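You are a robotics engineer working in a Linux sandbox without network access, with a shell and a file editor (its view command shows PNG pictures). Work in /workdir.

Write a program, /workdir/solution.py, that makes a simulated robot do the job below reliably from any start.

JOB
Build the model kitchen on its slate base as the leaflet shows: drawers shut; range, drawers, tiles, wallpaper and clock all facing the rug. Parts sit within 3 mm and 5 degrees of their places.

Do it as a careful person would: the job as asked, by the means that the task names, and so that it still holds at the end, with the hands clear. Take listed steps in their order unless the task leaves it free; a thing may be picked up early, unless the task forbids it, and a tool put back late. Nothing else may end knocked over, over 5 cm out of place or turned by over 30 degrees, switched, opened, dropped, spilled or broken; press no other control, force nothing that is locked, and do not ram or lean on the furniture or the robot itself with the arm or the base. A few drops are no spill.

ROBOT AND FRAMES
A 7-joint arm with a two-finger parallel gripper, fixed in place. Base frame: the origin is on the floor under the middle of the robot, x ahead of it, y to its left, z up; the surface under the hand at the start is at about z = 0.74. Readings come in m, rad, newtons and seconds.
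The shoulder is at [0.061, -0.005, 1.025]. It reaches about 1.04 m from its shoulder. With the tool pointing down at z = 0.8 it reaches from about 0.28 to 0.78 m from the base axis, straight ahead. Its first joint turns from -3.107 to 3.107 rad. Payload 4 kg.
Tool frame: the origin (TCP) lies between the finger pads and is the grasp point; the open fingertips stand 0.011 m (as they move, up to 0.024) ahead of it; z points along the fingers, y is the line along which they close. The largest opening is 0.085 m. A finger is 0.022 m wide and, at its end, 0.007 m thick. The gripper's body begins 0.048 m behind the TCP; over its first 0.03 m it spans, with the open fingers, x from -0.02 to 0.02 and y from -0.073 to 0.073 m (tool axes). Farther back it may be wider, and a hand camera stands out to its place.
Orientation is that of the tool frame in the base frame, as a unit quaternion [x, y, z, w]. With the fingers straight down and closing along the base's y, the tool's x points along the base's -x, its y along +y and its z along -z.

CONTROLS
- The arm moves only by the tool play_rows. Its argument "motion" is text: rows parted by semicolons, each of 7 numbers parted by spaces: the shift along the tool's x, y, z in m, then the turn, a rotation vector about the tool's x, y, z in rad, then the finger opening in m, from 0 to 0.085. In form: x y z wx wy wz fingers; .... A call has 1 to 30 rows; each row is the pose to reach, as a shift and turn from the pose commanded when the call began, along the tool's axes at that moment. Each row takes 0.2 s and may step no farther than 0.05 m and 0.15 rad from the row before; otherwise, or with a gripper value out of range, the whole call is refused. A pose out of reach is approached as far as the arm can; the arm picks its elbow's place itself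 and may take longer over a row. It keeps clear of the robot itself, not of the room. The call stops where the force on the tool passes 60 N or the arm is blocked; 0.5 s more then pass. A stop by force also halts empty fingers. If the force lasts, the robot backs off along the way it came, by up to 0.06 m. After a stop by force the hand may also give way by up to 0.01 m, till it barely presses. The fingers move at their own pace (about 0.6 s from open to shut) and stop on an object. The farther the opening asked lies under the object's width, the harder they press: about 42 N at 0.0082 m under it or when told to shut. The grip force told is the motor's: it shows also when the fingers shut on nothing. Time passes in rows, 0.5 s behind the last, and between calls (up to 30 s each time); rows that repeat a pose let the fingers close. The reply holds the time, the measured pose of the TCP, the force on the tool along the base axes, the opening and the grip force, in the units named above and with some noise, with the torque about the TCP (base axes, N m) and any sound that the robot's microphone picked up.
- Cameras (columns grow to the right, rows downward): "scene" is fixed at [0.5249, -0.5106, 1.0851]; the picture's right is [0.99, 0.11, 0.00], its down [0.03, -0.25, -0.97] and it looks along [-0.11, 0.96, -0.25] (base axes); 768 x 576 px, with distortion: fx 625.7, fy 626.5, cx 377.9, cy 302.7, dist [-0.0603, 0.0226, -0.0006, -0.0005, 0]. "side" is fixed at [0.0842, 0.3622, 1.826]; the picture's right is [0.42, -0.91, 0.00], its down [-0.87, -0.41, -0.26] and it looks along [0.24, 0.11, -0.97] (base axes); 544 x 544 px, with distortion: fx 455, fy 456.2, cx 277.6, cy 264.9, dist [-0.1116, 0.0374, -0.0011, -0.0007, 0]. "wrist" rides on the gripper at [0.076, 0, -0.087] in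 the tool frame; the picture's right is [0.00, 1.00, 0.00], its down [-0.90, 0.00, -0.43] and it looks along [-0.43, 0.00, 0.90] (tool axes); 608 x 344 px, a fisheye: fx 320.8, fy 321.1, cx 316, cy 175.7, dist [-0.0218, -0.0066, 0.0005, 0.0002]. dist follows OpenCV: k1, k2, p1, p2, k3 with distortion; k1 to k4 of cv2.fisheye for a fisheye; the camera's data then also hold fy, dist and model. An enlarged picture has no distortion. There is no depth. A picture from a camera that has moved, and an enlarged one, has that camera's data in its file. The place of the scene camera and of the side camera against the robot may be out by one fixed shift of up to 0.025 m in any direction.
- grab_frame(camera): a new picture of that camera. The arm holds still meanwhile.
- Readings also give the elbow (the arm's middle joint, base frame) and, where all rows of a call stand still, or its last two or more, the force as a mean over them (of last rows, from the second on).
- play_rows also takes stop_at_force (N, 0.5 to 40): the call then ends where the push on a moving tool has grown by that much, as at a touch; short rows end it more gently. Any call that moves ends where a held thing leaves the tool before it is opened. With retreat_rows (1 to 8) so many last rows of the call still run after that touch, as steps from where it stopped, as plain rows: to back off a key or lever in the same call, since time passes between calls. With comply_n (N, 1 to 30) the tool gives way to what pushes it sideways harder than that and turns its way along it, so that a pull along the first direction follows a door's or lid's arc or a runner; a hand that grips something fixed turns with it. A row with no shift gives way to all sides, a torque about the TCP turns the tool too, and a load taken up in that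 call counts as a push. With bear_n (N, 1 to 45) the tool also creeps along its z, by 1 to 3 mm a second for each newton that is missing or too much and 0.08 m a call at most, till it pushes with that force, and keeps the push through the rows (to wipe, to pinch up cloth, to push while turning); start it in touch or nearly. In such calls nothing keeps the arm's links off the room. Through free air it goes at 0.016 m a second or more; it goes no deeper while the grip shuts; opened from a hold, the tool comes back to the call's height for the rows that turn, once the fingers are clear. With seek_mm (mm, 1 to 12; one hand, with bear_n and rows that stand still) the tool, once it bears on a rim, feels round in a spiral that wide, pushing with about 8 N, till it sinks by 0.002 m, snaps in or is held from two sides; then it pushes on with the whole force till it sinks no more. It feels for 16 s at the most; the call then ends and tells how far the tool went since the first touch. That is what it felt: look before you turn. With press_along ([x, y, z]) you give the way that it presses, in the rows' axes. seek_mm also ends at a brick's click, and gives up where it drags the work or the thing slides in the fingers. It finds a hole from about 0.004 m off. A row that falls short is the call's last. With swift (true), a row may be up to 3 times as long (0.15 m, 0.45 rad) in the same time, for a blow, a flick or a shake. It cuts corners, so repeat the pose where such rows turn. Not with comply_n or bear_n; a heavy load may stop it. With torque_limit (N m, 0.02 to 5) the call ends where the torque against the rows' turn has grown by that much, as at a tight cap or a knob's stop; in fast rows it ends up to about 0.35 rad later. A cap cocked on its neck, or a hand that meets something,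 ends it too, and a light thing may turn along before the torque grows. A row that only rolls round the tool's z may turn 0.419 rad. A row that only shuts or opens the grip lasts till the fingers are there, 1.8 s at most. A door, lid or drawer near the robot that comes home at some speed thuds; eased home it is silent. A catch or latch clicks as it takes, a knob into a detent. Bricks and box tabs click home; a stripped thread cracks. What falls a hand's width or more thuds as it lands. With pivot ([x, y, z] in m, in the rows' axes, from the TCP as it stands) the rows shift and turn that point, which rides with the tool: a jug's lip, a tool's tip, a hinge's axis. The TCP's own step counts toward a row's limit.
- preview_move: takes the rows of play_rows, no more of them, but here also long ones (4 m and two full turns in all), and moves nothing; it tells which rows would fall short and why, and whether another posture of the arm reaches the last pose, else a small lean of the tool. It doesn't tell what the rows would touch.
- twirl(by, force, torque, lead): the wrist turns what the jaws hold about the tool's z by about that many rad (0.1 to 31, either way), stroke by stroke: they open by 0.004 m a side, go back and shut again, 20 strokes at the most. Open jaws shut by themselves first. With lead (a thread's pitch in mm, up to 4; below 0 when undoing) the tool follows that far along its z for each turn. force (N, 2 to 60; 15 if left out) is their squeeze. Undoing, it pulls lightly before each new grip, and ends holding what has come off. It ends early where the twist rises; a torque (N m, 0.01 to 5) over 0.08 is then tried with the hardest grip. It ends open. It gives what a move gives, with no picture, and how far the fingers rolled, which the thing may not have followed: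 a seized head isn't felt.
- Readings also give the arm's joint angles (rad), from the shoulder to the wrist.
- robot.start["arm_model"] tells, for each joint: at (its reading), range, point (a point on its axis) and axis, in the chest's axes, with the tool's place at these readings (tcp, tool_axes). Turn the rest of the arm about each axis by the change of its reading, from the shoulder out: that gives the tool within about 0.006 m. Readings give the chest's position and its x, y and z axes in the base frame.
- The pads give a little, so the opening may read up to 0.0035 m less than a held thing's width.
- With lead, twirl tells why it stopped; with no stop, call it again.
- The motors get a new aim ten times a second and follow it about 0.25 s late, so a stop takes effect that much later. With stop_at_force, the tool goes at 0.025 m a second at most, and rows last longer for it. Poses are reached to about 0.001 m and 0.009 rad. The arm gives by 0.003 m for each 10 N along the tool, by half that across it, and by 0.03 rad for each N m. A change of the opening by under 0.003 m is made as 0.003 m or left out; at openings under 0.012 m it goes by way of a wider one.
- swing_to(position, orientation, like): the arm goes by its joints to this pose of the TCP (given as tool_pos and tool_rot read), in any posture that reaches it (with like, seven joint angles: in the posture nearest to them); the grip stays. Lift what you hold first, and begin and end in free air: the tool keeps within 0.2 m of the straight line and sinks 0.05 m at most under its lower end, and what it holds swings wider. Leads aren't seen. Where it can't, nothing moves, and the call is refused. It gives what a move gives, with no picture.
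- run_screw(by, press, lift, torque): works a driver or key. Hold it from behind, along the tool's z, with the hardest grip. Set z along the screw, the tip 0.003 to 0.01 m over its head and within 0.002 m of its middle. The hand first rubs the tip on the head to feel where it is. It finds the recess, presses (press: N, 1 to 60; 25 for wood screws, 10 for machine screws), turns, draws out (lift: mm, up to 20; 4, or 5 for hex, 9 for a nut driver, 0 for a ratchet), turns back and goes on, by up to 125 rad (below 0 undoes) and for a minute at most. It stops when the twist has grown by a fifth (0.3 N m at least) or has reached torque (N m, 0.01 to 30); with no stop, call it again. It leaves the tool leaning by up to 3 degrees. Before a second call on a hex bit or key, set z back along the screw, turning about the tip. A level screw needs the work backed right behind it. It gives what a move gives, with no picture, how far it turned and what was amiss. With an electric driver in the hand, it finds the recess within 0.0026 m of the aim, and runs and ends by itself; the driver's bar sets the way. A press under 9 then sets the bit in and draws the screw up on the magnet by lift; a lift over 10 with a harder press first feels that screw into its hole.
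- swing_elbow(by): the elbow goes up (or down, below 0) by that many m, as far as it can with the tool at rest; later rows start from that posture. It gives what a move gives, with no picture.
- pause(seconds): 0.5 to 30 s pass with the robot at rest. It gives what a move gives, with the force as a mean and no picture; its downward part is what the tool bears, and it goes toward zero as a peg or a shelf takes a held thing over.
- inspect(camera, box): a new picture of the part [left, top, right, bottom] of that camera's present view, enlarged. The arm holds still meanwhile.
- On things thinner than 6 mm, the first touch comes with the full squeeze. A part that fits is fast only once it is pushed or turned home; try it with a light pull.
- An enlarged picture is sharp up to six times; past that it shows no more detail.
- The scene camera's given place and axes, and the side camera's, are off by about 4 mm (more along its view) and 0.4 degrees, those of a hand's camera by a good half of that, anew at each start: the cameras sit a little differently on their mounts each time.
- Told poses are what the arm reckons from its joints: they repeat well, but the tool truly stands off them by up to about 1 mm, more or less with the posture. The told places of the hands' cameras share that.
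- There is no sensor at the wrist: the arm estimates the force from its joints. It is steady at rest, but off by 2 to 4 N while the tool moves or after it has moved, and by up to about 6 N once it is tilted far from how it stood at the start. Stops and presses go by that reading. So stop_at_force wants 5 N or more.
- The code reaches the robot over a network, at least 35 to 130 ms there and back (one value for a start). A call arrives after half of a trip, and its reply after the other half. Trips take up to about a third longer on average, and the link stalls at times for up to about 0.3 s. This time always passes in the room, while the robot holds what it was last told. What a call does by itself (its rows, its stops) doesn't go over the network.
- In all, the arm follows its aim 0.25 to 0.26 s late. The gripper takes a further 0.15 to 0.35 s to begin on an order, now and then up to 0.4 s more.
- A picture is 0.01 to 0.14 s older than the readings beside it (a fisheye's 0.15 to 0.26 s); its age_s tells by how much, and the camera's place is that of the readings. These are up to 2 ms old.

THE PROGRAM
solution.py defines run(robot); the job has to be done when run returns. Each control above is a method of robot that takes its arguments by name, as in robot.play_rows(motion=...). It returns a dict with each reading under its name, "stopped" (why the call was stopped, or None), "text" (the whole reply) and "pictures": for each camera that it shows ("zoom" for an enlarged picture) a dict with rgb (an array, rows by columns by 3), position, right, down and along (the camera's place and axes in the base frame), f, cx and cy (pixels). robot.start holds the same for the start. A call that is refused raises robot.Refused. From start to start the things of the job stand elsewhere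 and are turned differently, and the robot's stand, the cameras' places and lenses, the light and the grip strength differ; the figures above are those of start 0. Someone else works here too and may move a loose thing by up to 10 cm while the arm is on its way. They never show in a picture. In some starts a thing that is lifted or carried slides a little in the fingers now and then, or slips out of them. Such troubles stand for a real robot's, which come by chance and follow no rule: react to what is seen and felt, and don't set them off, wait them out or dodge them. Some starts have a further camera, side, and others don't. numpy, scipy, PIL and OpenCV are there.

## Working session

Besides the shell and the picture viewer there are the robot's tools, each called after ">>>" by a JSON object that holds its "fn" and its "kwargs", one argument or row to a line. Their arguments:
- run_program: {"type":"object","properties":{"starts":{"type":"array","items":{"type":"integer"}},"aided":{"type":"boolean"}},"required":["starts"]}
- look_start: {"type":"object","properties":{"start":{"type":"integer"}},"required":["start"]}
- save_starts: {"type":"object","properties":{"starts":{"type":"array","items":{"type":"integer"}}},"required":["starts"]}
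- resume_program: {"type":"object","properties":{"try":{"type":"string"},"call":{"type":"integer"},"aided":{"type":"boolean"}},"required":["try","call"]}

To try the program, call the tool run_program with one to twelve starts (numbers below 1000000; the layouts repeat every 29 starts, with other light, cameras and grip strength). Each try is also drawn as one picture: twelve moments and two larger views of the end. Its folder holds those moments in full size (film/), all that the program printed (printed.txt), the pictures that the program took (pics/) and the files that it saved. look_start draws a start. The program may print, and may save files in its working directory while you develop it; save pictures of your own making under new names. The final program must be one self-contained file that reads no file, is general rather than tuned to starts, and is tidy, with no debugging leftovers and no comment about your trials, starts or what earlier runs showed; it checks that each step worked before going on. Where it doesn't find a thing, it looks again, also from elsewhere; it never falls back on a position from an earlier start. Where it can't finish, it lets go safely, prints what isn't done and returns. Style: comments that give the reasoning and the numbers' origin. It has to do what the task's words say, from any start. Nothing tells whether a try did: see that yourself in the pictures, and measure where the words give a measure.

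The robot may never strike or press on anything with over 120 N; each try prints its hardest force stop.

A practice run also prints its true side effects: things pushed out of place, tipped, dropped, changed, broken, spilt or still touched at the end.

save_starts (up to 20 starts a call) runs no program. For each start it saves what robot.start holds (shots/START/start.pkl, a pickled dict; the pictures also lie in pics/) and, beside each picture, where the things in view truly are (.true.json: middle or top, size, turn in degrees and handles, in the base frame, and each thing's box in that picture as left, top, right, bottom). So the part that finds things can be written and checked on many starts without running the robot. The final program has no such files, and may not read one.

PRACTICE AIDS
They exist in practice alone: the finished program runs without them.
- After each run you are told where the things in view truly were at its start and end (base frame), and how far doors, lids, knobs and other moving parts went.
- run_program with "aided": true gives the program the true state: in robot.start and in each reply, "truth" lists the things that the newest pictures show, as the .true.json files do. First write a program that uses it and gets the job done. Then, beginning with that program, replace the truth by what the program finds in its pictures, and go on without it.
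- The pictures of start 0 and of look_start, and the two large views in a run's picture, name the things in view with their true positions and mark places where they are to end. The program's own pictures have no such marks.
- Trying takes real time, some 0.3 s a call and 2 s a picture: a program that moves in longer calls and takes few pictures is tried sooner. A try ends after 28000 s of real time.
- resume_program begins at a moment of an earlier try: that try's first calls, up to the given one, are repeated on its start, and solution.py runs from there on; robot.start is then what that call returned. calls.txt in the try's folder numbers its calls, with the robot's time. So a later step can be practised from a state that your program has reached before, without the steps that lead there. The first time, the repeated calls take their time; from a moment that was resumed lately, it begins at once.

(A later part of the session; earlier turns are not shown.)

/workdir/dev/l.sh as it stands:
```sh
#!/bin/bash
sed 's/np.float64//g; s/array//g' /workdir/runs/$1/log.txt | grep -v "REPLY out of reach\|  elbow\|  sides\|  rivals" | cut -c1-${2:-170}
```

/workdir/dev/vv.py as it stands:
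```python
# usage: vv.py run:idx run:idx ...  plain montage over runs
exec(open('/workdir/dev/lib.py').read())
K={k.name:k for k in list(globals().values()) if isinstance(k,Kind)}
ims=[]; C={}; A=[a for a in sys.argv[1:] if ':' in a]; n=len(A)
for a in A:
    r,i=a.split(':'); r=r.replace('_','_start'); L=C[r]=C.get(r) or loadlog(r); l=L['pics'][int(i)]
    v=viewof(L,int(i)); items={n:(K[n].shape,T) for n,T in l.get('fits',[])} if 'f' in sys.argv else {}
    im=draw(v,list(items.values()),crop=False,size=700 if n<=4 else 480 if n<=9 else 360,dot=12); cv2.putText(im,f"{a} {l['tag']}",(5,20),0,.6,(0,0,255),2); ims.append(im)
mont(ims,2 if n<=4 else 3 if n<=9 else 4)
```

View /workdir/view/a.png

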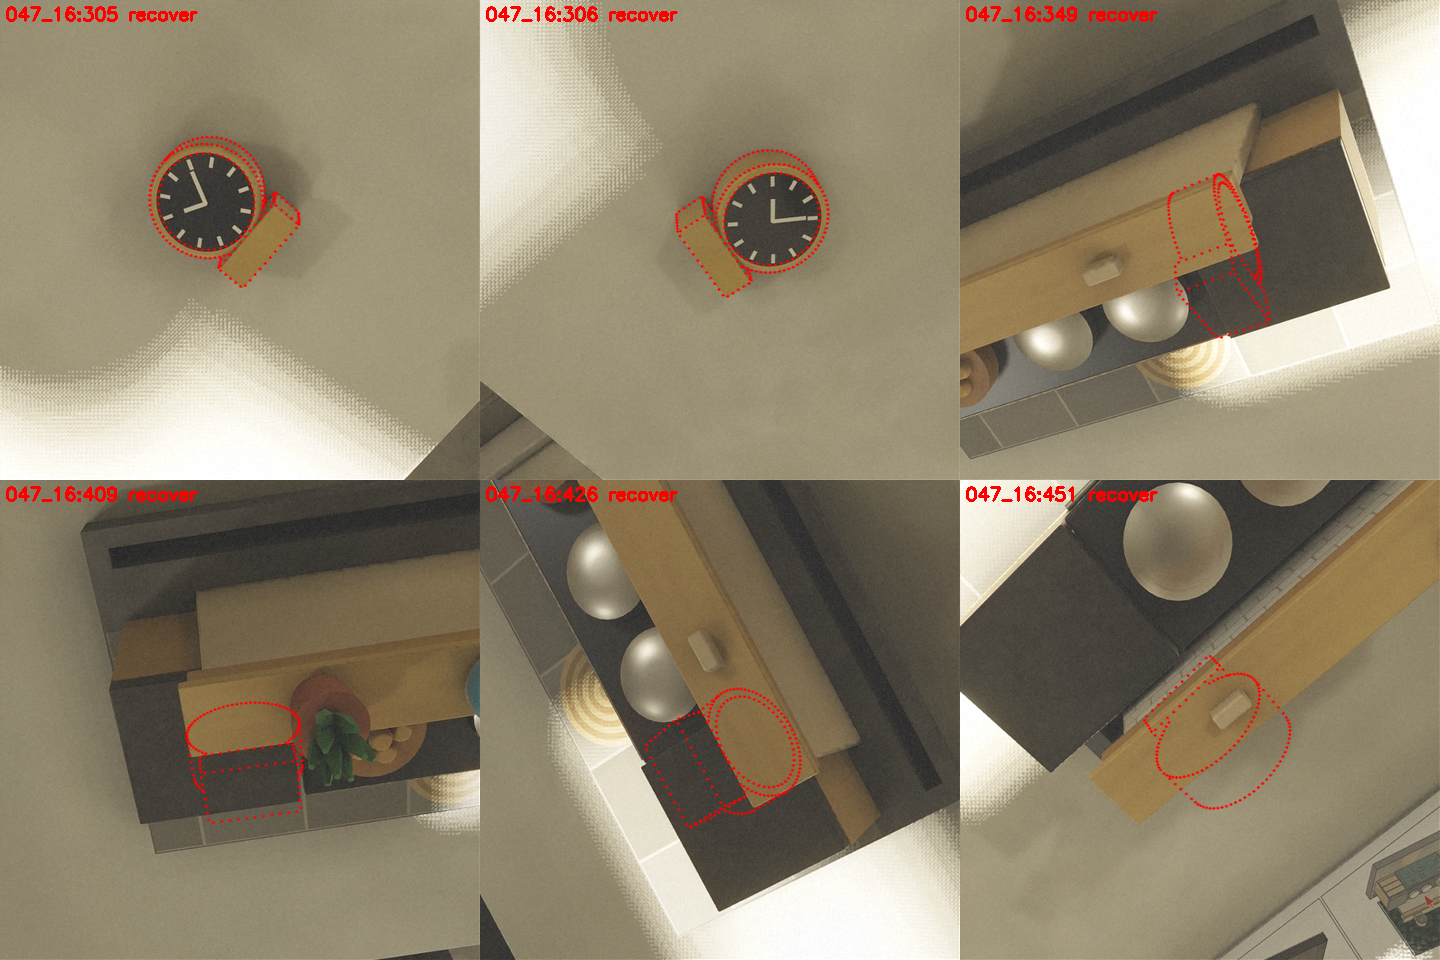

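```bash
cd /workdir; dev/l.sh 047_start18 170 | awk '/=== 16/{f=1} f' | grep -v "  model#\|  audit" | grep -v "fit#.* \(drawer\|worktop\|hotplate\|scone\|base\|tile\)" | cut -c1-130 | head -130
```

```text
[1511] === 16 plant
[1542]   fit#258 plant 0.65 133 [ 0.06 -0.33 -0.  ] 0.0 
[1542] plan plant 0.2 [ 0.    0.   31.37] [ 0.  0. -1.] 0.039 0.031
[1547]   fit#259 plant 0.95 61 [-0.05  0.38  0.  ] -0.0 
[1547]   fit#259 plant 0.95 61 [-0.05  0.38  0.  ] -0.0 
[1549]   fit#260 plant 0.93 64 [-0.04  0.02  0.  ] -0.0 
[1549]   fit#260 plant 0.95 125 [-0.02  0.01  0.  ] -0.0 
[1552]   fit#261 plant 0.93 71 [-0.25 -0.05  0.  ] -0.0 
[1552]   fit#261 plant 0.92 196 [-0.07 -0.01  0.  ] -0.0 
[1554]   gripped 18.5 19.0 14.7 [-0.58 -1.44 -0.6 ]
[1555]   fit#262 plant 0.92 51 [-0.08 -0.21 -0.  ] -0.0 
[1556]   low way (24, (0.0))
[1563]   REPLY stopped in row 8 the held thing left the tool; the commanded pose is now the measured one
[1563]   REPLY heard thud
[1563]   short stopped in row 8: the held thing left the tool; the commanded pose is now the measured one [0.   0.01] [ 0.3 -1.6 -
[1564] STOP [1.201, 0.707, 0.168, 1.148, -0.105, 1.299, 0.003] [ 1.12  0.71  0.    1.15  0.    1.29 -0.07] [ 1.12  0.57  0.95 -0. 
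[1564] TROUBLE the arm stopped (stopped in row 8: the held thing left the tool; the commanded pose is now the measured one)
[1565] DROPPED plant at [-64.39  43.89 171.4 ]
[1613] hunt#266 plant 0.62 -> 0.48 [ 35.1   14.16 127.87] up [ 0.   -0.91 -0.42]
[1627] hunt#269 plant 0.57 -> 0.46 [ 11.7   24.92 135.08] up [-0.   -0.53  0.85]
[1650] hunt#272 plant 0.57 -> 0.52 [-68.08 151.35  -5.2 ] up [-0.   -0.25  0.97]
[1716] hunt#279 plant 0.66 -> 0.48 [ 6.69 11.2  91.91] up [-0.   -0.99  0.11]
[1736] hunt#282 plant 0.57 -> 0.40 [42.54 13.04 99.81] up [-0.   -0.08 -1.  ]
[1756] hunt#285 plant 0.50 -> 0.37 [-64.39  43.89 171.4 ] up [-0.  0.  1.]
[1937] hunt#310 plant 0.56 -> 0.28 [ 2.19 15.12 85.62] up [-0.   -1.   -0.08]
[1957] hunt#313 plant 0.54 -> 0.42 [-524.49  -71.42   17.5 ] up [-0.  0.  1.]
[1981] hunt#316 plant 0.53 -> 0.49 [-57.53 152.06 -11.36] up [ 0.   -1.    0.06]
[1981] === 16 plant
[2000]   fit#320 plant 0.39 133 [-1.36  0.35 -0.43] -0.0 
[2000] TROUBLE the plant has been moved
[2042] plant 0.56 -> plant 0.52 [-67.65 152.41]
[2042] === 16 plant
[2053]   fit#327 plant 0.45 133 [-0.8  -0.93 -0.  ] -0.0 
[2053] TROUBLE the plant has been moved
[2104] plant 0.46 -> plant 0.51 [-67.76 152.73]
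[2315]   fit#342 mantel 0.85 4308 [0.55 0.28 0.  ] 0.1 
[2315]   fit#342 mantel 0.85 4308 [-0.   -0.    0.01] -0.0 
[2315] === 16 plant
[2349]   fit#344 plant 0.49 133 [-1.23 -1.02  0.  ] -0.0 
[2349] TROUBLE the plant has been moved
[2390] plant 0.58 -> plant 0.52 [-67.49 151.73]
[2390] === 16 plant
[2409]   fit#351 plant 0.41 131 [-0.19 -0.05  0.  ] 0.0 
[2409] TROUBLE the plant has been moved
[2452] plant 0.45 -> plant 0.51 [-67.88 151.96]
[2452] === 16 plant
[2465]   fit#358 plant 0.49 132 [-0.7  -0.47 -0.  ] -0.0 
[2465] TROUBLE the plant has been moved
[2504] plant 0.52 -> plant 0.53 [-67.41 151.66]
[2504] === 16 plant
[2527]   fit#365 plant 0.39 131 [ 0.24  0.47 -0.  ] 0.0 
[2527] TROUBLE the plant has been moved
[2570] plant 0.49 -> plant 0.52 [-67.53 151.38]
[2751]   fit#380 mantel 0.85 4284 [-0.    0.04  0.02] -0.0 
[2751]   fit#380 mantel 0.85 4284 [-0.01 -0.01  0.02] -0.0 
[2751] === 16 plant
[2794]   fit#382 plant 0.47 131 [-0.4   0.22 -0.  ] 0.0 
[2794] TROUBLE the plant has been moved
[2835] plant 0.55 -> plant 0.51 [-68.07 152.91]
[2835] === 16 plant
[2855]   fit#389 plant 0.45 132 [-1.3  -1.04  0.  ] -0.0 
[2855] TROUBLE the plant has been moved
[2896] plant 0.46 -> plant 0.51 [-68.2  152.86]
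[2896] === 16 plant
[2918]   fit#396 plant 0.46 131 [-1.35 -1.18 -0.  ] -0.0 
[2918] TROUBLE the plant has been moved
[2950] plant 0.58 -> plant 0.49 [-68.13 152.02]
[2973] hunt#402 plant 0.78 -> 0.85 [-66.34 142.38 -12.95] up [-0.   -1.    0.07]
[2973] === 16 plant
[2994]   fit#406 plant 0.96 132 [ 0.13 -0.09 -0.04] 0.1 
[2994] stage plant 0.26 [ 0.    1.   -0.09] 0 [ 0.   -1.    0.07] [ 0.   -1.   -0.08]
[3005]   fit#407 plant 0.88 98 [ 0.07 -0.17  0.03] -0.2 
[3005]   fit#407 plant 0.88 98 [ 0.07 -0.17  0.03] -0.2 
[3007]   fit#408 plant 0.86 101 [-0.23 -0.01  0.05] 0.0 
[3007]   fit#408 plant 0.86 199 [-0.09  0.02  0.08] -0.0 
[3010]   fit#409 plant 0.84 102 [-0.02  0.19  0.03] 0.2 
[3010]   fit#409 plant 0.84 302 [-0.    0.08  0.06] 0.1 
[3011]   gripped 18.5 19.0 14.5 [ 0.36 -0.98 -0.38]
[3012]   fit#410 plant 0.83 85 [-0.07 -0.01  0.04] 0.1 
[3013]   low way (46, (0.078))
[3030]   held#411 0.95
[3032]   held#412 0.95
[3035]   lowered [ 0.51 -0.26 -0.08] [ 1.28 -0.13 -0.86]
[3040]   fit#414 plant 0.65 200 [ 2.38 -2.61  0.19] -0.5 
[3066]   rival 0.49 0.56 [ 0.98 -0.23 -0.19]
[3066]   fit#416 plant 0.56 175 [ 0.48  0.22 -0.34] 1.0 
[3066] plan plant 1.53 [  0.   -18.94  24.94] [ 0.    0.82 -0.57] 0.039 0.031
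[3076]   rival 0.56 0.71 [-2.36  1.91 -0.04]
[3076]   fit#417 plant 0.71 74 [-2.43  2.48 -0.08] -0.2 
[3076] TROUBLE the plant has been moved
[3076] Traceback (most recent call last):
  File "solution.py", line 6, in run
    b.build_all(); log('DONE')
    ~~~~~~~~~~~^^
  File "/workdir/src/l_job.py", line 296, in build_all
    self.build(number)
    ~~~~~~~~~~^^^^^^^^
  File "/workdir/src/l_job.py", line 120, in build
    plan, thing = self.fetch(place), self.held
                  ~~~~~~~~~~^^^^^^^
  File "/workdir/src/l_job.py", line 90, in fetch
    self.take(thing, plan)
    ~~~~~~~~~^^^^^^^^^^^^^
  File "/workdir/src/i_hand.py", line 133, in take
    self.reach_for(thing, plan)
    ~~~~~~~~~~~~~~^^^^^^^^^^^^^
  File "/workdir/src/i_hand.py", line 126, in reach_for
    raise Lost(thing, "has been moved")
<run_path>.Lost: the plant has been moved

[3079]   short None [0.09 0.02] [ 0.2 -1.1 -2.4]
[3080] STOP [1.894, 1.122, 0.632, 0.538, -0.063, 2.049, 0.853] None [ 1.55  0.54  1.04 -0.48  0.5   0.77] ((0.08553819822530564), 
[3080] Traceback (most recent call last):
  File "solution.py", line 8, in run
    try: b.let_go()
         ~~~~~~~~^^
  File "/workdir/src/l_job.py", line 237, in let_go
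    self.move([moved(self.arm.aim, EZ * max(TALLEST + 0.03 - self.arm.aim[2, 3], 0))])
    ~~~~~~~~~^^^^^^^^^^^^^^^^^^^^^^^^^^^^^^^^^^^^^^^^^^^^^^^^^^^^^^^^^^^^^^^^^^^^^^^^^
  File "/workdir/src/g_scout.py", line 43, in move
    raise Trouble(f"the arm stopped ({self.arm.stop})")
<run_path>.Trouble: the arm stopped (short of its aim)

[3080] CPU 347
```

```bash
cd /workdir; python3 dev/vv.py f 047_18:272 047_18:273 047_18:316 047_18:317 047_18:402 047_18:406 047_18:413 047_18:414 047_18:415 047_18:416 047_18:417 047_18:266
```

```text
(no output)
```

View /workdir/view/a.png

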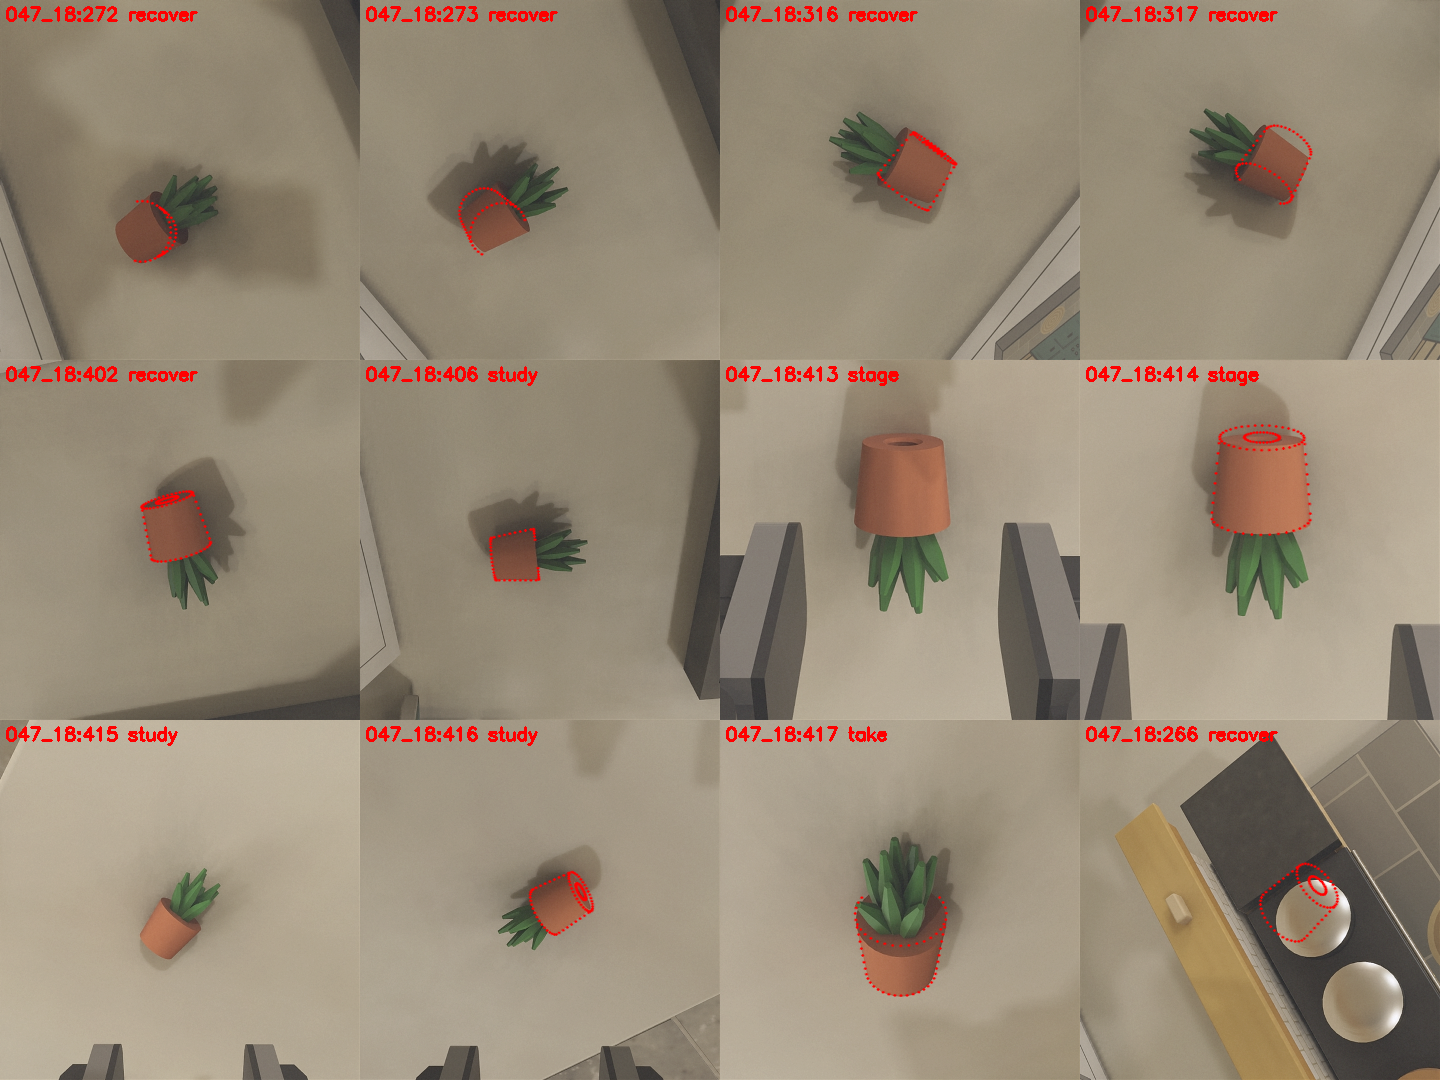

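```bash
cd /workdir; cat src/c_view.py
```

```text
# ---------------------------------------------------------------- pictures and model fits

TONE_STEP = np.float32(1 / 4096)  # tones are kept in 16 bits, as there can be fifty views at a time


class View:
    """An enlarged (hence undistorted) picture of the wrist camera."""

    def __init__(self, picture, mount, opening):
        self.told = pose(picture["position"], np.array([picture[k] for k in ("right", "down", "along")]).T)
        self.told[:3, :3] = turn(turn_of(self.told))
        self.mount, self.opening, self.tool = mount, opening, self.told @ inv(CAMERA)
        self.blockers = [(hand_shape(round(opening / MM))[1], self.tool)]
        self.f, self.centre = picture["f"], np.array([picture["cx"], picture["cy"]])
        self.picture = {**picture, "rgb": None}  # DEV
        self.size = np.array(picture["rgb"].shape[1::-1])
        # Logarithms make an edge's strength independent of the light; the two colour
        # differences count double as shadows hardly show in them.
        r, g, b = cv2.split(np.log(cv2.GaussianBlur(picture["rgb"].astype(np.float32), (0, 0), 0.7) + 12))
        self.packed = np.rint(cv2.merge([(r + g + b) / 3, 1.5 * (r - g), 1.0 * (g - b)]) / TONE_STEP).astype(np.int16)

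    @property
    def camera(self):
        return self.told @ self.mount

    @property
    def eye(self):
        return self.camera[:3, 3]

    def project(self, X):
        Y = apply(inv(self.camera), X)
        return self.f * Y[..., :2] / np.maximum(Y[..., 2:], 1e-3) + self.centre

    def rays(self, u):
        u = np.atleast_2d(u)
        return np.c_[(u - self.centre) / self.f, np.ones(len(u))] @ self.camera[:3, :3].T

    def tones(self, u):
        return sample(self.packed, u) * TONE_STEP

    @functools.lru_cache(8)
    def field(self, blur):
        """Edge directions of the picture, smoothed over about `blur` pixels."""
        return edge_field(self.packed * TONE_STEP, blur)

    def uncovered(self, others=()):
        """A picture that is white wherever neither the hand nor one of the other things shows."""
        mask = np.zeros(self.size[::-1], np.uint8)
        mask[3:-3, 3:-3] = 255
        for shape, T in (*self.blockers, *others):
            for solid in shape.solids:
                u = np.clip(self.project(apply(T, solid)), -1e5, 1e5).astype(np.int32)
                cv2.fillConvexPoly(mask, cv2.convexHull(u), 0)
        return cv2.erode(mask, np.ones((7, 7)))

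    def shows(self, X, others=(), border=4):
        """Which points lie in the picture with none of the other things in front."""
        u = self.project(X)
        ok = ((u > border) & (u < self.size - border)).all(1)
        for shape, T in self.before(X[ok], others) if ok.any() else ():
            back = inv(T)
            ok[ok] = ~shape.hides(apply(back, X[ok]), apply(back, self.eye), 0.3 * MM)
        return ok

    def before(self, X, others):
        """Those of the hand and the other things that come near the lines of sight to the points."""
        bodies, middle, eye = [*self.blockers, *others], X.mean(0), self.eye
        centres = np.array([apply(T, shape.middle) for shape, T in bodies]).reshape(-1, 3)
        s = np.clip((centres - eye) @ (middle - eye) / np.sum((middle - eye) ** 2), 0, 1)
        off = np.linalg.norm(eye + s[:, None] * (middle - eye) - centres, axis=1) - np.linalg.norm(X - middle, axis=1).max()
        return [body for body, d in zip(bodies, off) if d < body[0].radius]

    def outline(self, shape, T, others=()):
        """Indices of the shape's edge points that should show as edges."""
        eye = apply(inv(T), self.eye)
        sight = unit(eye - shape.p)
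        a, b = np.sum(shape.n1 * sight, 1), np.sum(shape.n2 * sight, 1)
        i = np.flatnonzero(shape.sharp & (((a > 0) != (b > 0)) | (shape.crease & (np.minimum(a, b) > shape.grazing))))
        i = i[self.shows(apply(T, shape.p[i]), others)]
        return i[~shape.hides(shape.p[i], eye)]

    def match(self, shape, T, reach, others=()):
        """Searches the picture within `reach` (m) across each model edge.

        Returns per edge point: its index, its place, the direction in which a shift of it shows,
        the offset (m) of the picture's edge along that, a weight, and its length in the picture (m).
        """
        i = self.outline(shape, T, others)
        if not len(i):
            return i, np.zeros((0, 3)), np.zeros((0, 3)), np.zeros(0), np.zeros(0), np.zeros(0)
        X, span = apply(T, shape.p[i]), shape.span[i] @ T[:3, :3].T
        normal = np.cross(span, unit(X - self.eye))
        length, normal = np.linalg.norm(normal, axis=1), unit(normal)
        u = self.project(X)
        along = self.project(X + span / 2) - self.project(X - span / 2)
        across = unit(along[:, ::-1] * [1, -1])
        scale = np.sum((self.project(X + MM * normal) - u) * across, 1) / MM
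        across, scale = across * np.sign(scale)[:, None], np.maximum(np.abs(scale), 1)
        n = int(np.clip(reach * np.median(scale), 2, 60)) + 2
        steps = np.arange(-n - 0.5, n + 1)
        line = u[:, None] + steps[:, None] * across[:, None]
        slope = np.diff(sum(self.tones(line + s * along[:, None]) for s in (-0.4, -0.2, 0, 0.2, 0.4)) / 5, axis=1)
        strength = np.linalg.norm(slope, axis=2)
        side = np.sign(np.sum((shape.bright[i] @ T[:3, :3].T) * normal, 1))
        strength[side[:, None] * slope[..., 0] < 0] *= 0.1
        mid, offsets = strength[:, 1:-1], np.arange(-n + 1, n)
        peaks = (mid >= strength[:, :-2]) & (mid > strength[:, 2:])
        clarity = mid ** 2 / (mid ** 2 + EDGE_CONTRAST ** 2)
        k = np.argmax(peaks * clarity * mid ** 0.3 * np.exp(-(offsets / n) ** 2), 1)
        rows = np.arange(len(i))
        left, top, right = (strength[rows, k + d] for d in range(3))
        shift = offsets[k] + 0.5 * (left - right) / np.minimum(left - 2 * top + right, -1e-9)
        found = peaks[rows, k]
        return i, X, normal, np.where(found, shift, n) / scale, found * clarity[rows, k] ** 2, length


EDGE_CONTRAST = 0.015  # step in log tone per pixel at which an edge stands out from the grain
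BLUR = 2.3  # pixels by which edges that lie close together shift each other in a soft picture
LAYER = 4 * MM  # between a chart's layers; half of it shifts an edge by 1 mm in a slanting view


def sample(image, u):
    return cv2.remap(image, u.astype(np.float32).reshape(len(u), -1, 2), None, cv2.INTER_LINEAR, borderMode=cv2.BORDER_REPLICATE)


def tukey(residual, limit):
    return np.clip(1 - (residual / limit) ** 2, 0, 1) ** 2


def edge_field(tones, blur, floor=1.0):
    """Cosine and sine of twice the angle of the edge normal, fading to 0 where nothing stands out.

    Doubling the angle makes it the same for dark-on-light and light-on-dark.
    """
    smooth = cv2.GaussianBlur(tones, (0, 0), blur / 2)
    gx, gy = (cv2.Sobel(smooth, -1, *d, scale=1 / 8) for d in ((1, 0), (0, 1)))
    xx, yy, xy = (cv2.transform(v, np.ones((1, 3))) for v in (gx * gx, gy * gy, gx * gy))
    energy = xx + yy + (floor * EDGE_CONTRAST / np.sqrt(blur)) ** 2
    return cv2.GaussianBlur(cv2.merge([(xx - yy) / energy, 2 * xy / energy]), (0, 0), blur * 0.6)


def spaced(half, step):
    n = int(np.ceil(half / step))
    return np.linspace(-half, half, 2 * n + 1)


def search(shape, poses, shifts, views, step, others=()):
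    """Score of every pose under every shift, by how well the model's edges lie on the pictures'."""
    scores = np.zeros((len(poses), len(shifts)))
    for k, T in enumerate(poses):
        total = 0
        for view in views:
            i = view.outline(shape, T, others)
            i = i[::1 + len(i) // 160]
            if len(i) < 3:
                continue
            X, span = apply(T, shape.p[i]), shape.span[i] @ T[:3, :3].T
            along = view.project(X + span / 2) - view.project(X - span / 2)
            length, (dx, dy) = np.linalg.norm(along, axis=1), unit(along).T
            octave = round(np.log2(0.8 * step * view.f / np.linalg.norm(T[:3, 3] - view.eye)))
            seen = sample(view.field(2.0 ** np.clip(octave, 0, 3)), view.project(X[:, None] + shifts))
            scores[k] += (length * (dy * dy - dx * dx)) @ seen[..., 0] - (length * 2 * dx * dy) @ seen[..., 1]
            total += length.sum()
        scores[k] /= max(total, 1e-9)
    return scores


class Fit(NamedTuple):
    T: np.ndarray
    share: float  # of the model's edges that were found in the pictures
    length: float  # of the model's edges

    @property
    def evidence(self):
        """Edges found, less what chance would give; unlike the share it grows with the detail explained."""
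        return self.length * (self.share - 0.4)


def refine(shape, T, views, reaches, slack, others=(), riders=(), blur=0.0):
    """Fits the pose to the pictures' edges, searching within each of `reaches` (mm) in turn.

    `slack` gives how far the pose may be expected to lie from T: three shifts and three turns in
    T's own axes, 0 for those that are known. `riders` are further shapes, with their poses in T's frame.
    An edge counts as found within the reach, or within `blur` pixels if that is more.
    """
    start, slack = T, np.maximum(slack, 1e-7)
    for reach in np.multiply(reaches, MM):
        parts = [(shape, T)] + [(rider, T @ D) for rider, D in riders]
        found = [view.match(*part, reach, [*others, *parts[:k], *parts[k + 1:]]) for k, part in enumerate(parts) for view in views]
        if sum(len(f[0]) for f in found) < 6:
            return Fit(T, 0.0, 0.0)
        X, normal, offset, weight, length = (np.concatenate([f[k] for f in found]) for k in range(1, 6))
        J = np.c_[normal @ T[:3, :3], np.cross(X - T[:3, 3], normal) @ T[:3, :3]]
        gone = np.r_[apply(inv(start), T[:3, 3]), turn_of(inv(start) @ T)]
        x = np.zeros(6)
        for limit in np.linspace(1.3, 0.6, 5) * reach:
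            # Every 10 mm of edge counts as one measurement that is good to a quarter of the reach.
            w = weight * tukey(offset - J @ x, limit) * length / (10 * MM) / (reach / 4) ** 2
            x = np.linalg.solve(J.T @ (J * w[:, None]) + np.diag(slack ** -2), J.T @ (w * offset) - gone / slack ** 2)
        T = T @ pose(x[:3], turn(x[3:]))
        pixel = np.concatenate([np.linalg.norm(f[1] - view.eye, axis=1) / view.f for f, view in zip(found, itertools.cycle(views))])
        share = np.sum(length * np.sqrt(weight) * tukey(offset - J @ x, np.maximum(reach, blur * pixel))) / length.sum()
    return Fit(T, share, length.sum())


class Chart:
    """A stretch of a level surface as the views show it, laid out in square cells like a map.

    An edge is sharp only in the layer at its own height; in the others the views disagree on it.
    """

    def __init__(self, views, corner, size, others=(), cell=1.5 * MM):
        self.views, self.corner, self.cell, self.layers = views, corner, cell, {}
        self.size = np.array(size)
        j, i = np.meshgrid(*(np.arange(fft.next_fast_len(int(s / cell))) for s in size))
        self.X = apply(corner, np.stack([j, i, 0 * i], -1) * cell)
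        self.masks = [view.uncovered(others) for view in views]
        self.tones, count = np.zeros(self.X.shape, np.float32), np.zeros((*i.shape, 1))
        for tones, mask in self.flattened(2 * LAYER):
            self.tones += tones * mask[..., None]
            count += mask[..., None]
        self.tones /= np.maximum(count, 1)
        self.seen = count[..., 0] > 0

    def flattened(self, height):
        """Each view's tones in the plane at that height over the surface, and where it sees that plane."""
        corners = self.X[(0, 0, 1), (0, 1, 0)] + EZ * height
        for view, uncovered in zip(self.views, self.masks):
            origin, along, across = apply(inv(view.camera), corners)
            K = np.array([[view.f, 0, view.centre[0]], [0, view.f, view.centre[1]], [0, 0, 1]])
            H = K @ np.c_[along - origin, across - origin, origin]
            shrink = np.clip(self.cell * view.f / abs(view.eye[2] - corners[0, 2]), 1, 8)
            tones, mask = (cv2.warpPerspective(image, H, self.X.shape[1::-1], flags=cv2.INTER_LINEAR | cv2.WARP_INVERSE_MAP)
                           for image in (cv2.GaussianBlur(view.packed * TONE_STEP, (0, 0), 0.3 * shrink), uncovered))
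            yield tones, (mask > 252) & ((self.X + EZ * height - view.eye) @ view.camera[:3, 2] > 0)

    def layer(self, height):
        """The spectrum of the edge directions at that height."""
        if height not in self.layers:
            edges, count = np.zeros((*self.X.shape[:2], 2), np.float32), np.zeros(self.X.shape[:2])
            for tones, mask in self.flattened(height):
                x, y, w, h = cv2.boundingRect(mask.astype(np.uint8))
                if w * h:
                    part = slice(y, y + h), slice(x, x + w)
                    edges[part] += edge_field(tones[part], 1.0, 1.6) * mask[part][..., None]
                    count += mask
            self.layers[height] = fft.fft2(((edges @ [1, 1j]) / np.maximum(count, 1)).astype(np.complex64))
        return self.layers[height]

    def covers(self, X, beyond=0.0):
        Y = apply(inv(self.corner), X)[..., :2]
        return ((Y > -beyond) & (Y < self.size + beyond)).all()

    def candidates(self, shape, rest, sweep, handicap):
        """Scores and places of a shape that rests like that, turned by up to `sweep`; the best first."""
        p, span, up = apply(rest, shape.p), shape.span @ rest[:3, :3].T, rest[2, :3]
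        i = ((shape.n1 @ up > 0.01) != (shape.n2 @ up > 0.01)) | (shape.bright.any(1) & (shape.n1 @ up > 0.3))
        i &= shape.sharp & ~shape.hides(shape.p, 10 * up) & (np.hypot(span[:, 0], span[:, 1]) > 0.1 * MM)
        p, span, level = p[i, :2] @ [1, 1j] / self.cell, span[i, :2] @ [1, 1j], np.round(p[i, 2] / LAYER)
        levels = [k for k in np.unique(level) if np.abs(span[level == k]).sum() > 0.12 * np.abs(span).sum()] or [np.median(level)]
        weights = -span ** 2 / np.abs(span) / np.abs(span[np.isin(level, levels)]).sum()  # the normal's angle, doubled
        best, best_yaw = np.full(self.X.shape[:2], -1.0), np.zeros(self.X.shape[:2])
        for yaw in np.arange(0, sweep + 1e-9, np.clip(1.4 / np.abs(p).max(), 1.5 * DEG, 10 * DEG)):
            spun, spectrum = np.exp(1j * (yaw - yaw_of(self.corner))), 0
            for k in levels:
                template, at = np.zeros(best.shape, np.complex64), np.round(p[level == k] * spun)
                np.add.at(template, (at.imag.astype(int) % len(best), at.real.astype(int) % best.shape[1]), weights[level == k] * spun ** 2)
                spectrum = spectrum + self.layer(k * LAYER) * fft.fft2(template).conj()
            score = fft.ifft2(spectrum).real
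            best_yaw[score > best] = yaw
            best = np.maximum(best, score)
        apart_cells = 2 * int(15 * MM / self.cell) + 1
        rank = best - handicap
        i, j = np.nonzero((rank == cv2.dilate(rank, np.ones((apart_cells, apart_cells)))) & (best > 0.25))
        order = np.argsort(-rank[i, j])[:200]
        return [(best[k], flat(*self.X[k], best_yaw[k])) for k in zip(i[order], j[order])]


def calibrate(shape, T, views):
    """Finds how the wrist camera truly sits on its mount, from views of a thing of known height.

    Each view is fitted on its own first, since the mount can be off by 6 mm. Returns the mount,
    the thing's pose and how many views agreed.
    """
    seen = []
    for view in views:
        if len(view.outline(shape, T)) < 0.3 * len(shape.p):
            continue
        shifts = np.array([(x, y, 0) for x in spaced(0.016, 0.002) for y in spaced(0.016, 0.002)])
        poses = [moved(T, EZ * z) for z in (-0.007, 0, 0.007)]
        scores = search(shape, poses, shifts, [view], 0.002)
        k, j = np.unravel_index(scores.argmax(), scores.shape)
        fit, share, _ = refine(shape, moved(poses[k], shifts[j]), [view], (5, 4, 3, 2, 1.5, 1, 1), (0.01,) * 3 + (0.02,) * 3)
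        points = shape.p[view.outline(shape, fit)]
        if share > 0.45 and len(points) > 100:
            points = points[::len(points) // 20]
            seen.append((view.told, points, unit(apply(inv(view.camera) @ fit, points))))

    def misses(x):
        out = []
        for told, points, sight in seen:
            Y = apply(inv(told @ pose(x[:3], turn(x[3:6]))) @ flat(*x[6:8], T[2, 3], x[8]), points)
            out.append(np.cross(Y, sight) / MM)
        return out

    def residuals(x):
        # The mount is good to a few mm and tenths of a degree.
        return np.concatenate([m.ravel() for m in misses(x)] + [x[:3] / 0.01, x[3:6] / 0.01])

    x = least_squares(residuals, [0, 0, 0, 0, 0, 0, *T[:2, 3], yaw_of(T)], loss="soft_l1", f_scale=0.3, x_scale=MM).x
    return pose(x[:3], turn(x[3:6])), flat(*x[6:8], T[2, 3], x[8]), sum(np.abs(m).mean() < 0.4 for m in misses(x))
```

```bash
cd /workdir; dev/l.sh 047_start16 170 | awk '/=== 19/{f=1} f' | grep -v "  model#\|  audit" | grep -v "fit#.* \(drawer\|worktop\|hotplate\|scone\|tile\|vase\|plant\|clock\|mantel\)" | cut -c1-130 | head -100; sed -n 60,135p src/a_geom.py
```

```text
[3714] === 19 wallpaper wall
[3748]   fit#555 rack 0.82 2055 [-0.28 -1.55 -0.  ] -0.3 
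[3748]   fit#555 wallpaper wall 0.86 1578 [-0.03  1.08 -0.06] 0.3 lean 0.44
[3748] plan wallpaper wall 1 0.02
[3748]   nip 1 26.0 20.0
[3766]   fit#556 rack 0.81 1140 [ 0.07 -0.48 -0.  ] 0.1 
[3766]   fit#556 wallpaper wall 0.80 364 [ 0.39 -0.21  0.  ] -0.1 lean 0.22
[3768]   fit#557 rack 0.82 2079 [-0.08  0.06 -0.  ] -0.0 
[3768]   fit#557 wallpaper wall 0.78 726 [0.04 0.08 0.  ] -0.0 lean 0.21
[3773]   gripped 9.1 10.47074282043856 24.1 [ 0.11 -2.14 -1.07]
[3775]   panel#558 0.50 172 [-0.   -0.16 -0.01] [ 3.96 -0.13  0.17] 8.8
[3775]   notch [ 1.38 14.15  0.21] [ 3.88 -0.4   0.1 ] [ 1.3  -0.24 -2.22]
[3779]   panel#559 0.80 128 [ 0.   -0.44 -0.03] [-3.14  0.21 -0.05] 7.3
[3779]   notch [ 2.9  -4.06  3.49] [-2.27 -0.15 -0.32] [ 4.64 -1.55  6.72]
[3782]   touched [ 3.75 -0.14  2.26] [ 7.03 -5.23 11.18]
[3787]   gripped 7.3 7.0 35.5 [1.39 0.75 2.08]
[3790]   panel#560 0.66 111 [-0.    0.14  0.  ] [ 0.36 -2.24  0.07] 6.8
[3790]   low way (39, (0.014))
[3804]   panel#561 0.67 126 [-0.   -0.12  0.  ] [-0.5  -3.83 -0.04] 6.8
[3806]   fit#562 base 0.65 351 [ 0.37  0.06 -0.  ] -0.0 
[3809]   touched [ 1.17 -0.04  1.56] [ 0.56 -0.05  5.96]
[3811]   panel#563 0.59 131 [-0.   -0.05  0.  ] [-0.36 -3.2  -0.04] 6.8
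[3813]   fit#564 base 0.64 743 [-0.08 -0.   -0.  ] -0.0 
[3816]   REPLY stopped in row 5 the force on the tool changed by as much as was asked; the commanded pose now lies on the row's li
[3816]   short stopped in row 5: the force on the tool changed by as much as was asked; the commanded pose now lies on the row's l
[3818]   touched [-0.39  4.34 12.  ] [ 2.23 -0.18 -1.81]
[3820]   panel#565 0.57 145 [-0.    0.04  0.  ] [ 0.04 -3.85  0.  ] 6.8
[3820] REGRIP 11.760385435120112 13.122356328575655
[3826]   gripped 6.8 7.0 35.8 [ 0.85 -0.62 -0.92]
[3828]   fit#566 base 0.66 1050 [-0.13 -0.05 -0.  ] 0.0 
[3831]   touched [0.26 0.43 0.28] [ 0.4  -0.67  4.77]
[3833]   panel#567 0.63 115 [ 0.    0.01 -0.  ] [ 0.03 -3.22  0.04] 6.8
[3835]   fit#568 base 0.65 1402 [-0.04  0.05 -0.  ] -0.0 
[3838]   REPLY stopped in row 4 the force on the tool changed by as much as was asked; the commanded pose now lies on the row's li
[3838]   short stopped in row 4: the force on the tool changed by as much as was asked; the commanded pose now lies on the row's l
[3840]   touched [-0.91 -0.5  10.8 ] [ 0.72 -0.16 -1.78]
[3842]   panel#569 0.63 128 [-0.    0.03 -0.  ] [ 0.03 -3.4  -0.07] 6.8
[3842] REGRIP 10.024372636186248 6.618641990903282
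[3848]   gripped 6.8 7.0 35.5 [-0.39 -0.33 -0.05]
[3850]   fit#570 base 0.65 1683 [-0.03 -0.01 -0.  ] -0.0 
[3854]   touched [ 0.07  1.14 -0.06] [0.12 0.34 3.08]
[3856]   panel#571 0.62 114 [ 0. -0.  0.] [-0.16 -3.02  0.01] 6.8
[3858]   fit#572 base 0.66 2004 [-0.   -0.04 -0.  ] -0.0 
[3861]   REPLY stopped in row 4 the force on the tool changed by as much as was asked; the commanded pose now lies on the row's li
[3861]   short stopped in row 4: the force on the tool changed by as much as was asked; the commanded pose now lies on the row's l
[3863]   touched [ 0.35  0.23 11.14] [ 0.68  0.43 -1.66]
[3865]   panel#573 0.60 126 [ 0.   -0.02  0.  ] [-0.25 -3.16  0.03] 6.8
[3865] REGRIP 9.141577678331794 6.1929298620937505
[3871]   gripped 6.8 7.0 35.7 [0.35 0.09 0.6 ]
[3871] TROUBLE the wallpaper wall keeps sliding in the fingers
[3874] === 19 wallpaper wall
[3874]   low way (4, (0.0))
[3877]   panel#574 0.59 115 [ 0. -0. -0.] [ 0.05 -3.22  0.07] 6.8
[3878]   rival 0.60 0.67 [-0.39 -0.16 -0.  ]
[3878]   fit#575 base 0.67 324 [-0.39 -0.38 -0.  ] 0.3 
[3881]   touched [0.08 0.8  1.94] [ 0.8  -0.04  6.7 ]
[3883]   panel#576 0.61 129 [ 0.   -0.04 -0.  ] [ 0.01 -3.75 -0.03] 6.8
[3885]   fit#577 base 0.70 656 [ 0.41  0.26 -0.  ] -0.3 
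[3888]   REPLY stopped in row 4 the force on the tool changed by as much as was asked; the commanded pose now lies on the row's li
[3888]   short stopped in row 4: the force on the tool changed by as much as was asked; the commanded pose now lies on the row's l
[3890]   touched [-0.56 -0.   12.43] [ 1.58  0.97 -0.63]
[3892]   panel#578 0.52 133 [ 0.    0.02 -0.  ] [ 0.05 -2.95  0.02] 6.8
[3892] REGRIP 7.0857745370036715 9.913276780266282
[3897]   gripped 6.8 7.0 36.2 [1.11 0.1  1.14]
[3899]   fit#579 base 0.70 991 [-0.04 -0.02 -0.  ] -0.0 
[3903]   touched [0.41 0.26 0.  ] [ 1.74 -0.56  3.77]
[3904]   panel#580 0.51 115 [-0.   -0.18 -0.  ] [ 0.4  -3.19 -0.08] 6.8
[3906]   fit#581 base 0.67 1217 [-0.01  0.02 -0.  ] -0.0 
[3909]   REPLY stopped in row 4 the force on the tool changed by as much as was asked; the commanded pose now lies on the row's li
[3909]   short stopped in row 4: the force on the tool changed by as much as was asked; the commanded pose now lies on the row's l
[3911]   touched [ 0.3   0.28 11.42] [ 0.52  0.22 -1.01]
[3913]   panel#582 0.48 126 [-0.   -0.15  0.  ] [-0.11 -2.96 -0.1 ] 6.8
[3913] TROUBLE the wallpaper wall does not show in the fingers
[3915] === 19 wallpaper wall
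[3915]   low way (4, (0.002))
[3918]   panel#583 0.51 129 [-0.   -0.12 -0.  ] [ 0.05 -3.64 -0.09] 6.8
[3919]   rival 0.61 0.73 [-0.74 -0.76 -0.  ]
[3919]   fit#584 base 0.73 340 [-0.    0.06 -0.  ] -0.1 
[3922]   touched [-0.05  0.36  0.03] [ 1.11 -0.95  3.87]
[3924]   panel#585 0.67 136 [-0.   -0.46 -0.  ] [ 0.63 -3.69 -0.46] 6.8
[3926]   fit#586 base 0.74 696 [ 0.07  0.05 -0.  ] -0.0 
[3929]   REPLY stopped in row 4 the force on the tool changed by as much as was asked; the commanded pose now lies on the row's li
[3929]   short stopped in row 4: the force on the tool changed by as much as was asked; the commanded pose now lies on the row's l
[3931]   touched [-0.11  0.41 12.8 ] [0.92 1.05 0.03]
[3933]   panel#587 0.69 144 [-0.    0.08  0.  ] [ 0.12 -3.65  0.21] 6.8
[3933] REGRIP 11.251935704582142 14.228092599291458
[3939]   gripped 6.8 7.0 36.2 [ 0.92  0.11 -0.41]
[3941]   fit#588 base 0.71 1031 [-0.01  0.01 -0.  ] 0.0 
[3944]   touched [-0.78  0.34 -0.29] [1.4  1.42 3.65]
[3946]   panel#589 0.56 113 [ 0.    0.07 -0.  ] [-0.14 -2.59  0.03] 6.8
[3948]   fit#590 base 0.68 1271 [-0.01  0.01 -0.  ] 0.0 
[3951]   REPLY stopped in row 4 the force on the tool changed by as much as was asked; the commanded pose now lies on the row's li
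[3951]   short stopped in row 4: the force on the tool changed by as much as was asked; the commanded pose now lies on the row's l
[3953]   touched [ 0.42 -0.07  8.59] [ 0.26  0.71 -1.07]
[3955]   panel#591 0.55 125 [-0.    0.24 -0.  ] [-0.07 -3.17  0.07] 6.8
[3955] REGRIP 11.389424849772272 5.762311616591505
[3961]   gripped 6.8 7.0 35.3 [-0.18  0.97 -0.06]
[3963]   fit#592 base 0.68 1505 [ 0.03  0.01 -0.  ] 0.0 
[3967]   touched [-2.3   0.47  0.06] [ 1.58 -1.21  4.19]
[3968]   panel#593 0.55 122 [-0.    0.27  0.  ] [-0.07 -3.15  0.24] 6.8

def yaw_of(T):
    return np.arctan2(T[1, 0], T[0, 0])


def wrap(a):
    return (a + np.pi) % (2 * np.pi) - np.pi


def between(A, B, s):
    return pose(A[:3, 3] + s * (B[:3, 3] - A[:3, 3]), A[:3, :3] @ turn(s * turn_of(inv(A) @ B)))


def about(X, w):
    """A turn about that point."""
    return pose(X, turn(w)) @ pose(-np.asarray(X))


def apart(A, B):
    """Distance and angle between two poses."""
    return np.linalg.norm(A[:3, 3] - B[:3, 3]), np.linalg.norm(turn_of(inv(A) @ B))


# ---------------------------------------------------------------- shapes (given in mm)

def box(x0, x1, y0, y1, z0, z1):
    return np.array(list(itertools.product((x0, x1), (y0, y1), (z0, z1))), float)


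def lathe(profile, x=0.0, y=0.0, sides=36):
    """Corners of a convex round body with the given (radius, height) profile."""
    a = (np.arange(sides) + 0.5) * 2 * np.pi / sides
    return np.vstack([np.c_[x + r * np.cos(a), y + r * np.sin(a), np.full(sides, z)] for r, z in profile])


class Shape:
    """A rigid thing as a union of convex solids, with points spaced along all its edges.

    `paint` lists strokes (from, to, normal) of patterns on a face; each is brighter on its left.
    `vague` solids stand for parts without a clear outline: they take up room and hide, no more.
    """

    grazing = 0.03  # rad; the near edge of a face seen at a flatter angle merges with its far edge

    def __init__(self, solids, paint=(), step=2.0, vague=()):
        sharp, solids = len(solids), [*solids, *vague]
        self.solids, self.paint = [corners * MM for corners in solids], paint
        self.corners = np.vstack(self.solids)
        self.planes, edges = [], []
        for number, corners in enumerate(solids):
            hull = ConvexHull(corners * MM)
            self.planes.append(np.unique(hull.equations.round(7), axis=0))
            for i, (tri, others) in enumerate(zip(hull.simplices, hull.neighbors)):
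                for k, j in enumerate(others):
                    n1, n2 = hull.equations[i, :3], hull.equations[j, :3]
                    if i < j and n1 @ n2 < 0.9999:
                        edges.append((*np.delete(hull.points[tri], k, 0), n1, n2, np.zeros(3), number))
        for a, b, n in paint:
            a, b, n = np.array(a) * MM, np.array(b) * MM, np.array(n, float)
            edges.append((a, b, n, n, unit(np.cross(n, b - a)), -1))
        rows, owner = [], []
        for a, b, n1, n2, bright, number in edges:
            count = int(np.ceil(np.linalg.norm(b - a) / (step * MM) - 0.01))
            for s in (np.arange(count) + 0.5) / count:
                rows.append([a + s * (b - a), (b - a) / count, n1, n2, bright])
                owner.append(number)
        p, span, n1, n2, bright = np.array(rows).transpose(1, 0, 2)
        # An edge that lies flush against another solid of the same thing does not show.
        e = 0.05 * MM
        out1, out2 = unit(n1 - n2 * np.sum(n1 * n2, 1)[:, None]), unit(n2 - n1 * np.sum(n1 * n2, 1)[:, None])
        keep = np.ones(len(p), bool)
        for number, h in enumerate(self.planes):
            for probe in (p + e * (out1 - n2), p + e * (out2 - n1)):
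                keep &= ((probe @ h[:, :3].T + h[:, 3]).max(1) > 0) | np.isin(owner, (number, -1))
        self.p, self.span, self.n1, self.n2, self.bright = p[keep], span[keep], n1[keep], n2[keep], bright[keep]
        self.sharp = np.array(owner)[keep] < sharp
```

```bash
cd /workdir; python3 dev/vv.py f 047_16:560 047_16:561 047_16:567 047_16:569 047_16:571 047_16:574; cat dev/vv.py; sed -n 135,182p src/a_geom.py
```

```text
# usage: vv.py run:idx run:idx ...  plain montage over runs
exec(open('/workdir/dev/lib.py').read())
K={k.name:k for k in list(globals().values()) if isinstance(k,Kind)}
ims=[]; C={}; A=[a for a in sys.argv[1:] if ':' in a]; n=len(A)
for a in A:
    r,i=a.split(':'); r=r.replace('_','_start'); L=C[r]=C.get(r) or loadlog(r); l=L['pics'][int(i)]
    v=viewof(L,int(i)); items={n:(K[n].shape,T) for n,T in l.get('fits',[])} if 'f' in sys.argv else {}
    im=draw(v,list(items.values()),crop=False,size=700 if n<=4 else 480 if n<=9 else 360,dot=12); cv2.putText(im,f"{a} {l['tag']}",(5,20),0,.6,(0,0,255),2); ims.append(im)
mont(ims,2 if n<=4 else 3 if n<=9 else 4)
        self.sharp = np.array(owner)[keep] < sharp
        self.crease = (np.sum(self.n1 * self.n2, 1) < np.cos(40 * DEG)) | self.bright.any(1)
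        self.all_planes, self.first_plane = np.vstack(self.planes), np.cumsum([0] + [len(h) for h in self.planes[:-1]])
        self.lo, self.hi = self.corners.min(0), self.corners.max(0)
        self.middle, self.radius = (self.lo + self.hi) / 2, np.linalg.norm(self.hi - self.lo) / 2

    def weighted(self, counts):
        """A copy in which each edge point counts that many times in a fit."""
        twin = copy.copy(self)
        for name in ("p", "span", "n1", "n2", "bright", "sharp", "crease"):
            setattr(twin, name, np.repeat(getattr(self, name), counts, axis=0))
        return twin

    def distance(self, X):
        """Lower bound of the distance from the points to the shape; negative inside."""
        heights = X @ self.all_planes[:, :3].T + self.all_planes[:, 3]
        return np.maximum.reduceat(heights, self.first_plane, axis=1).min(1)

    def hides(self, X, eye, grow=-0.04 * MM):
        """Which of the points have this shape between them and the eye."""
        hidden = np.zeros(len(X), bool)
        sight = unit(X - eye)
        near = np.flatnonzero(np.linalg.norm(np.cross(sight, self.middle - eye), axis=1) < self.radius + abs(grow))
        for h in self.planes if len(near) else ():
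            at_point = X[near] @ h[:, :3].T + h[:, 3] - grow
            rate = h[:, :3] @ eye + h[:, 3] - grow - at_point
            s = -at_point / np.where(np.abs(rate) < 1e-12, 1e-12, rate)
            enter = np.where(rate < 0, s, 0).max(1).clip(0)
            leave = np.where(rate >= 0, s, 1).min(1)
            hidden[near[enter < leave]] = True
        return hidden


def transformed(shape, T):
    return Shape([apply(T, solid) / MM for solid in shape.solids], step=4)


def gap(a, A, b, B, limit):
    """The gap between shape a at pose A and shape b at pose B, or `limit` if it is wider."""
    D = inv(B) @ A
    corners = apply(D, a.corners)
    if (corners.min(0) > b.hi + limit).any() or (corners.max(0) < b.lo - limit).any():
        return limit
    for shape, X in ((b, apply(D, a.p)), (a, apply(inv(D), b.p))):
        X = X[((X > shape.lo - abs(limit)) & (X < shape.hi + abs(limit))).all(1)]
        if len(X):
            limit = min(limit, shape.distance(X).min())
    return limit
```

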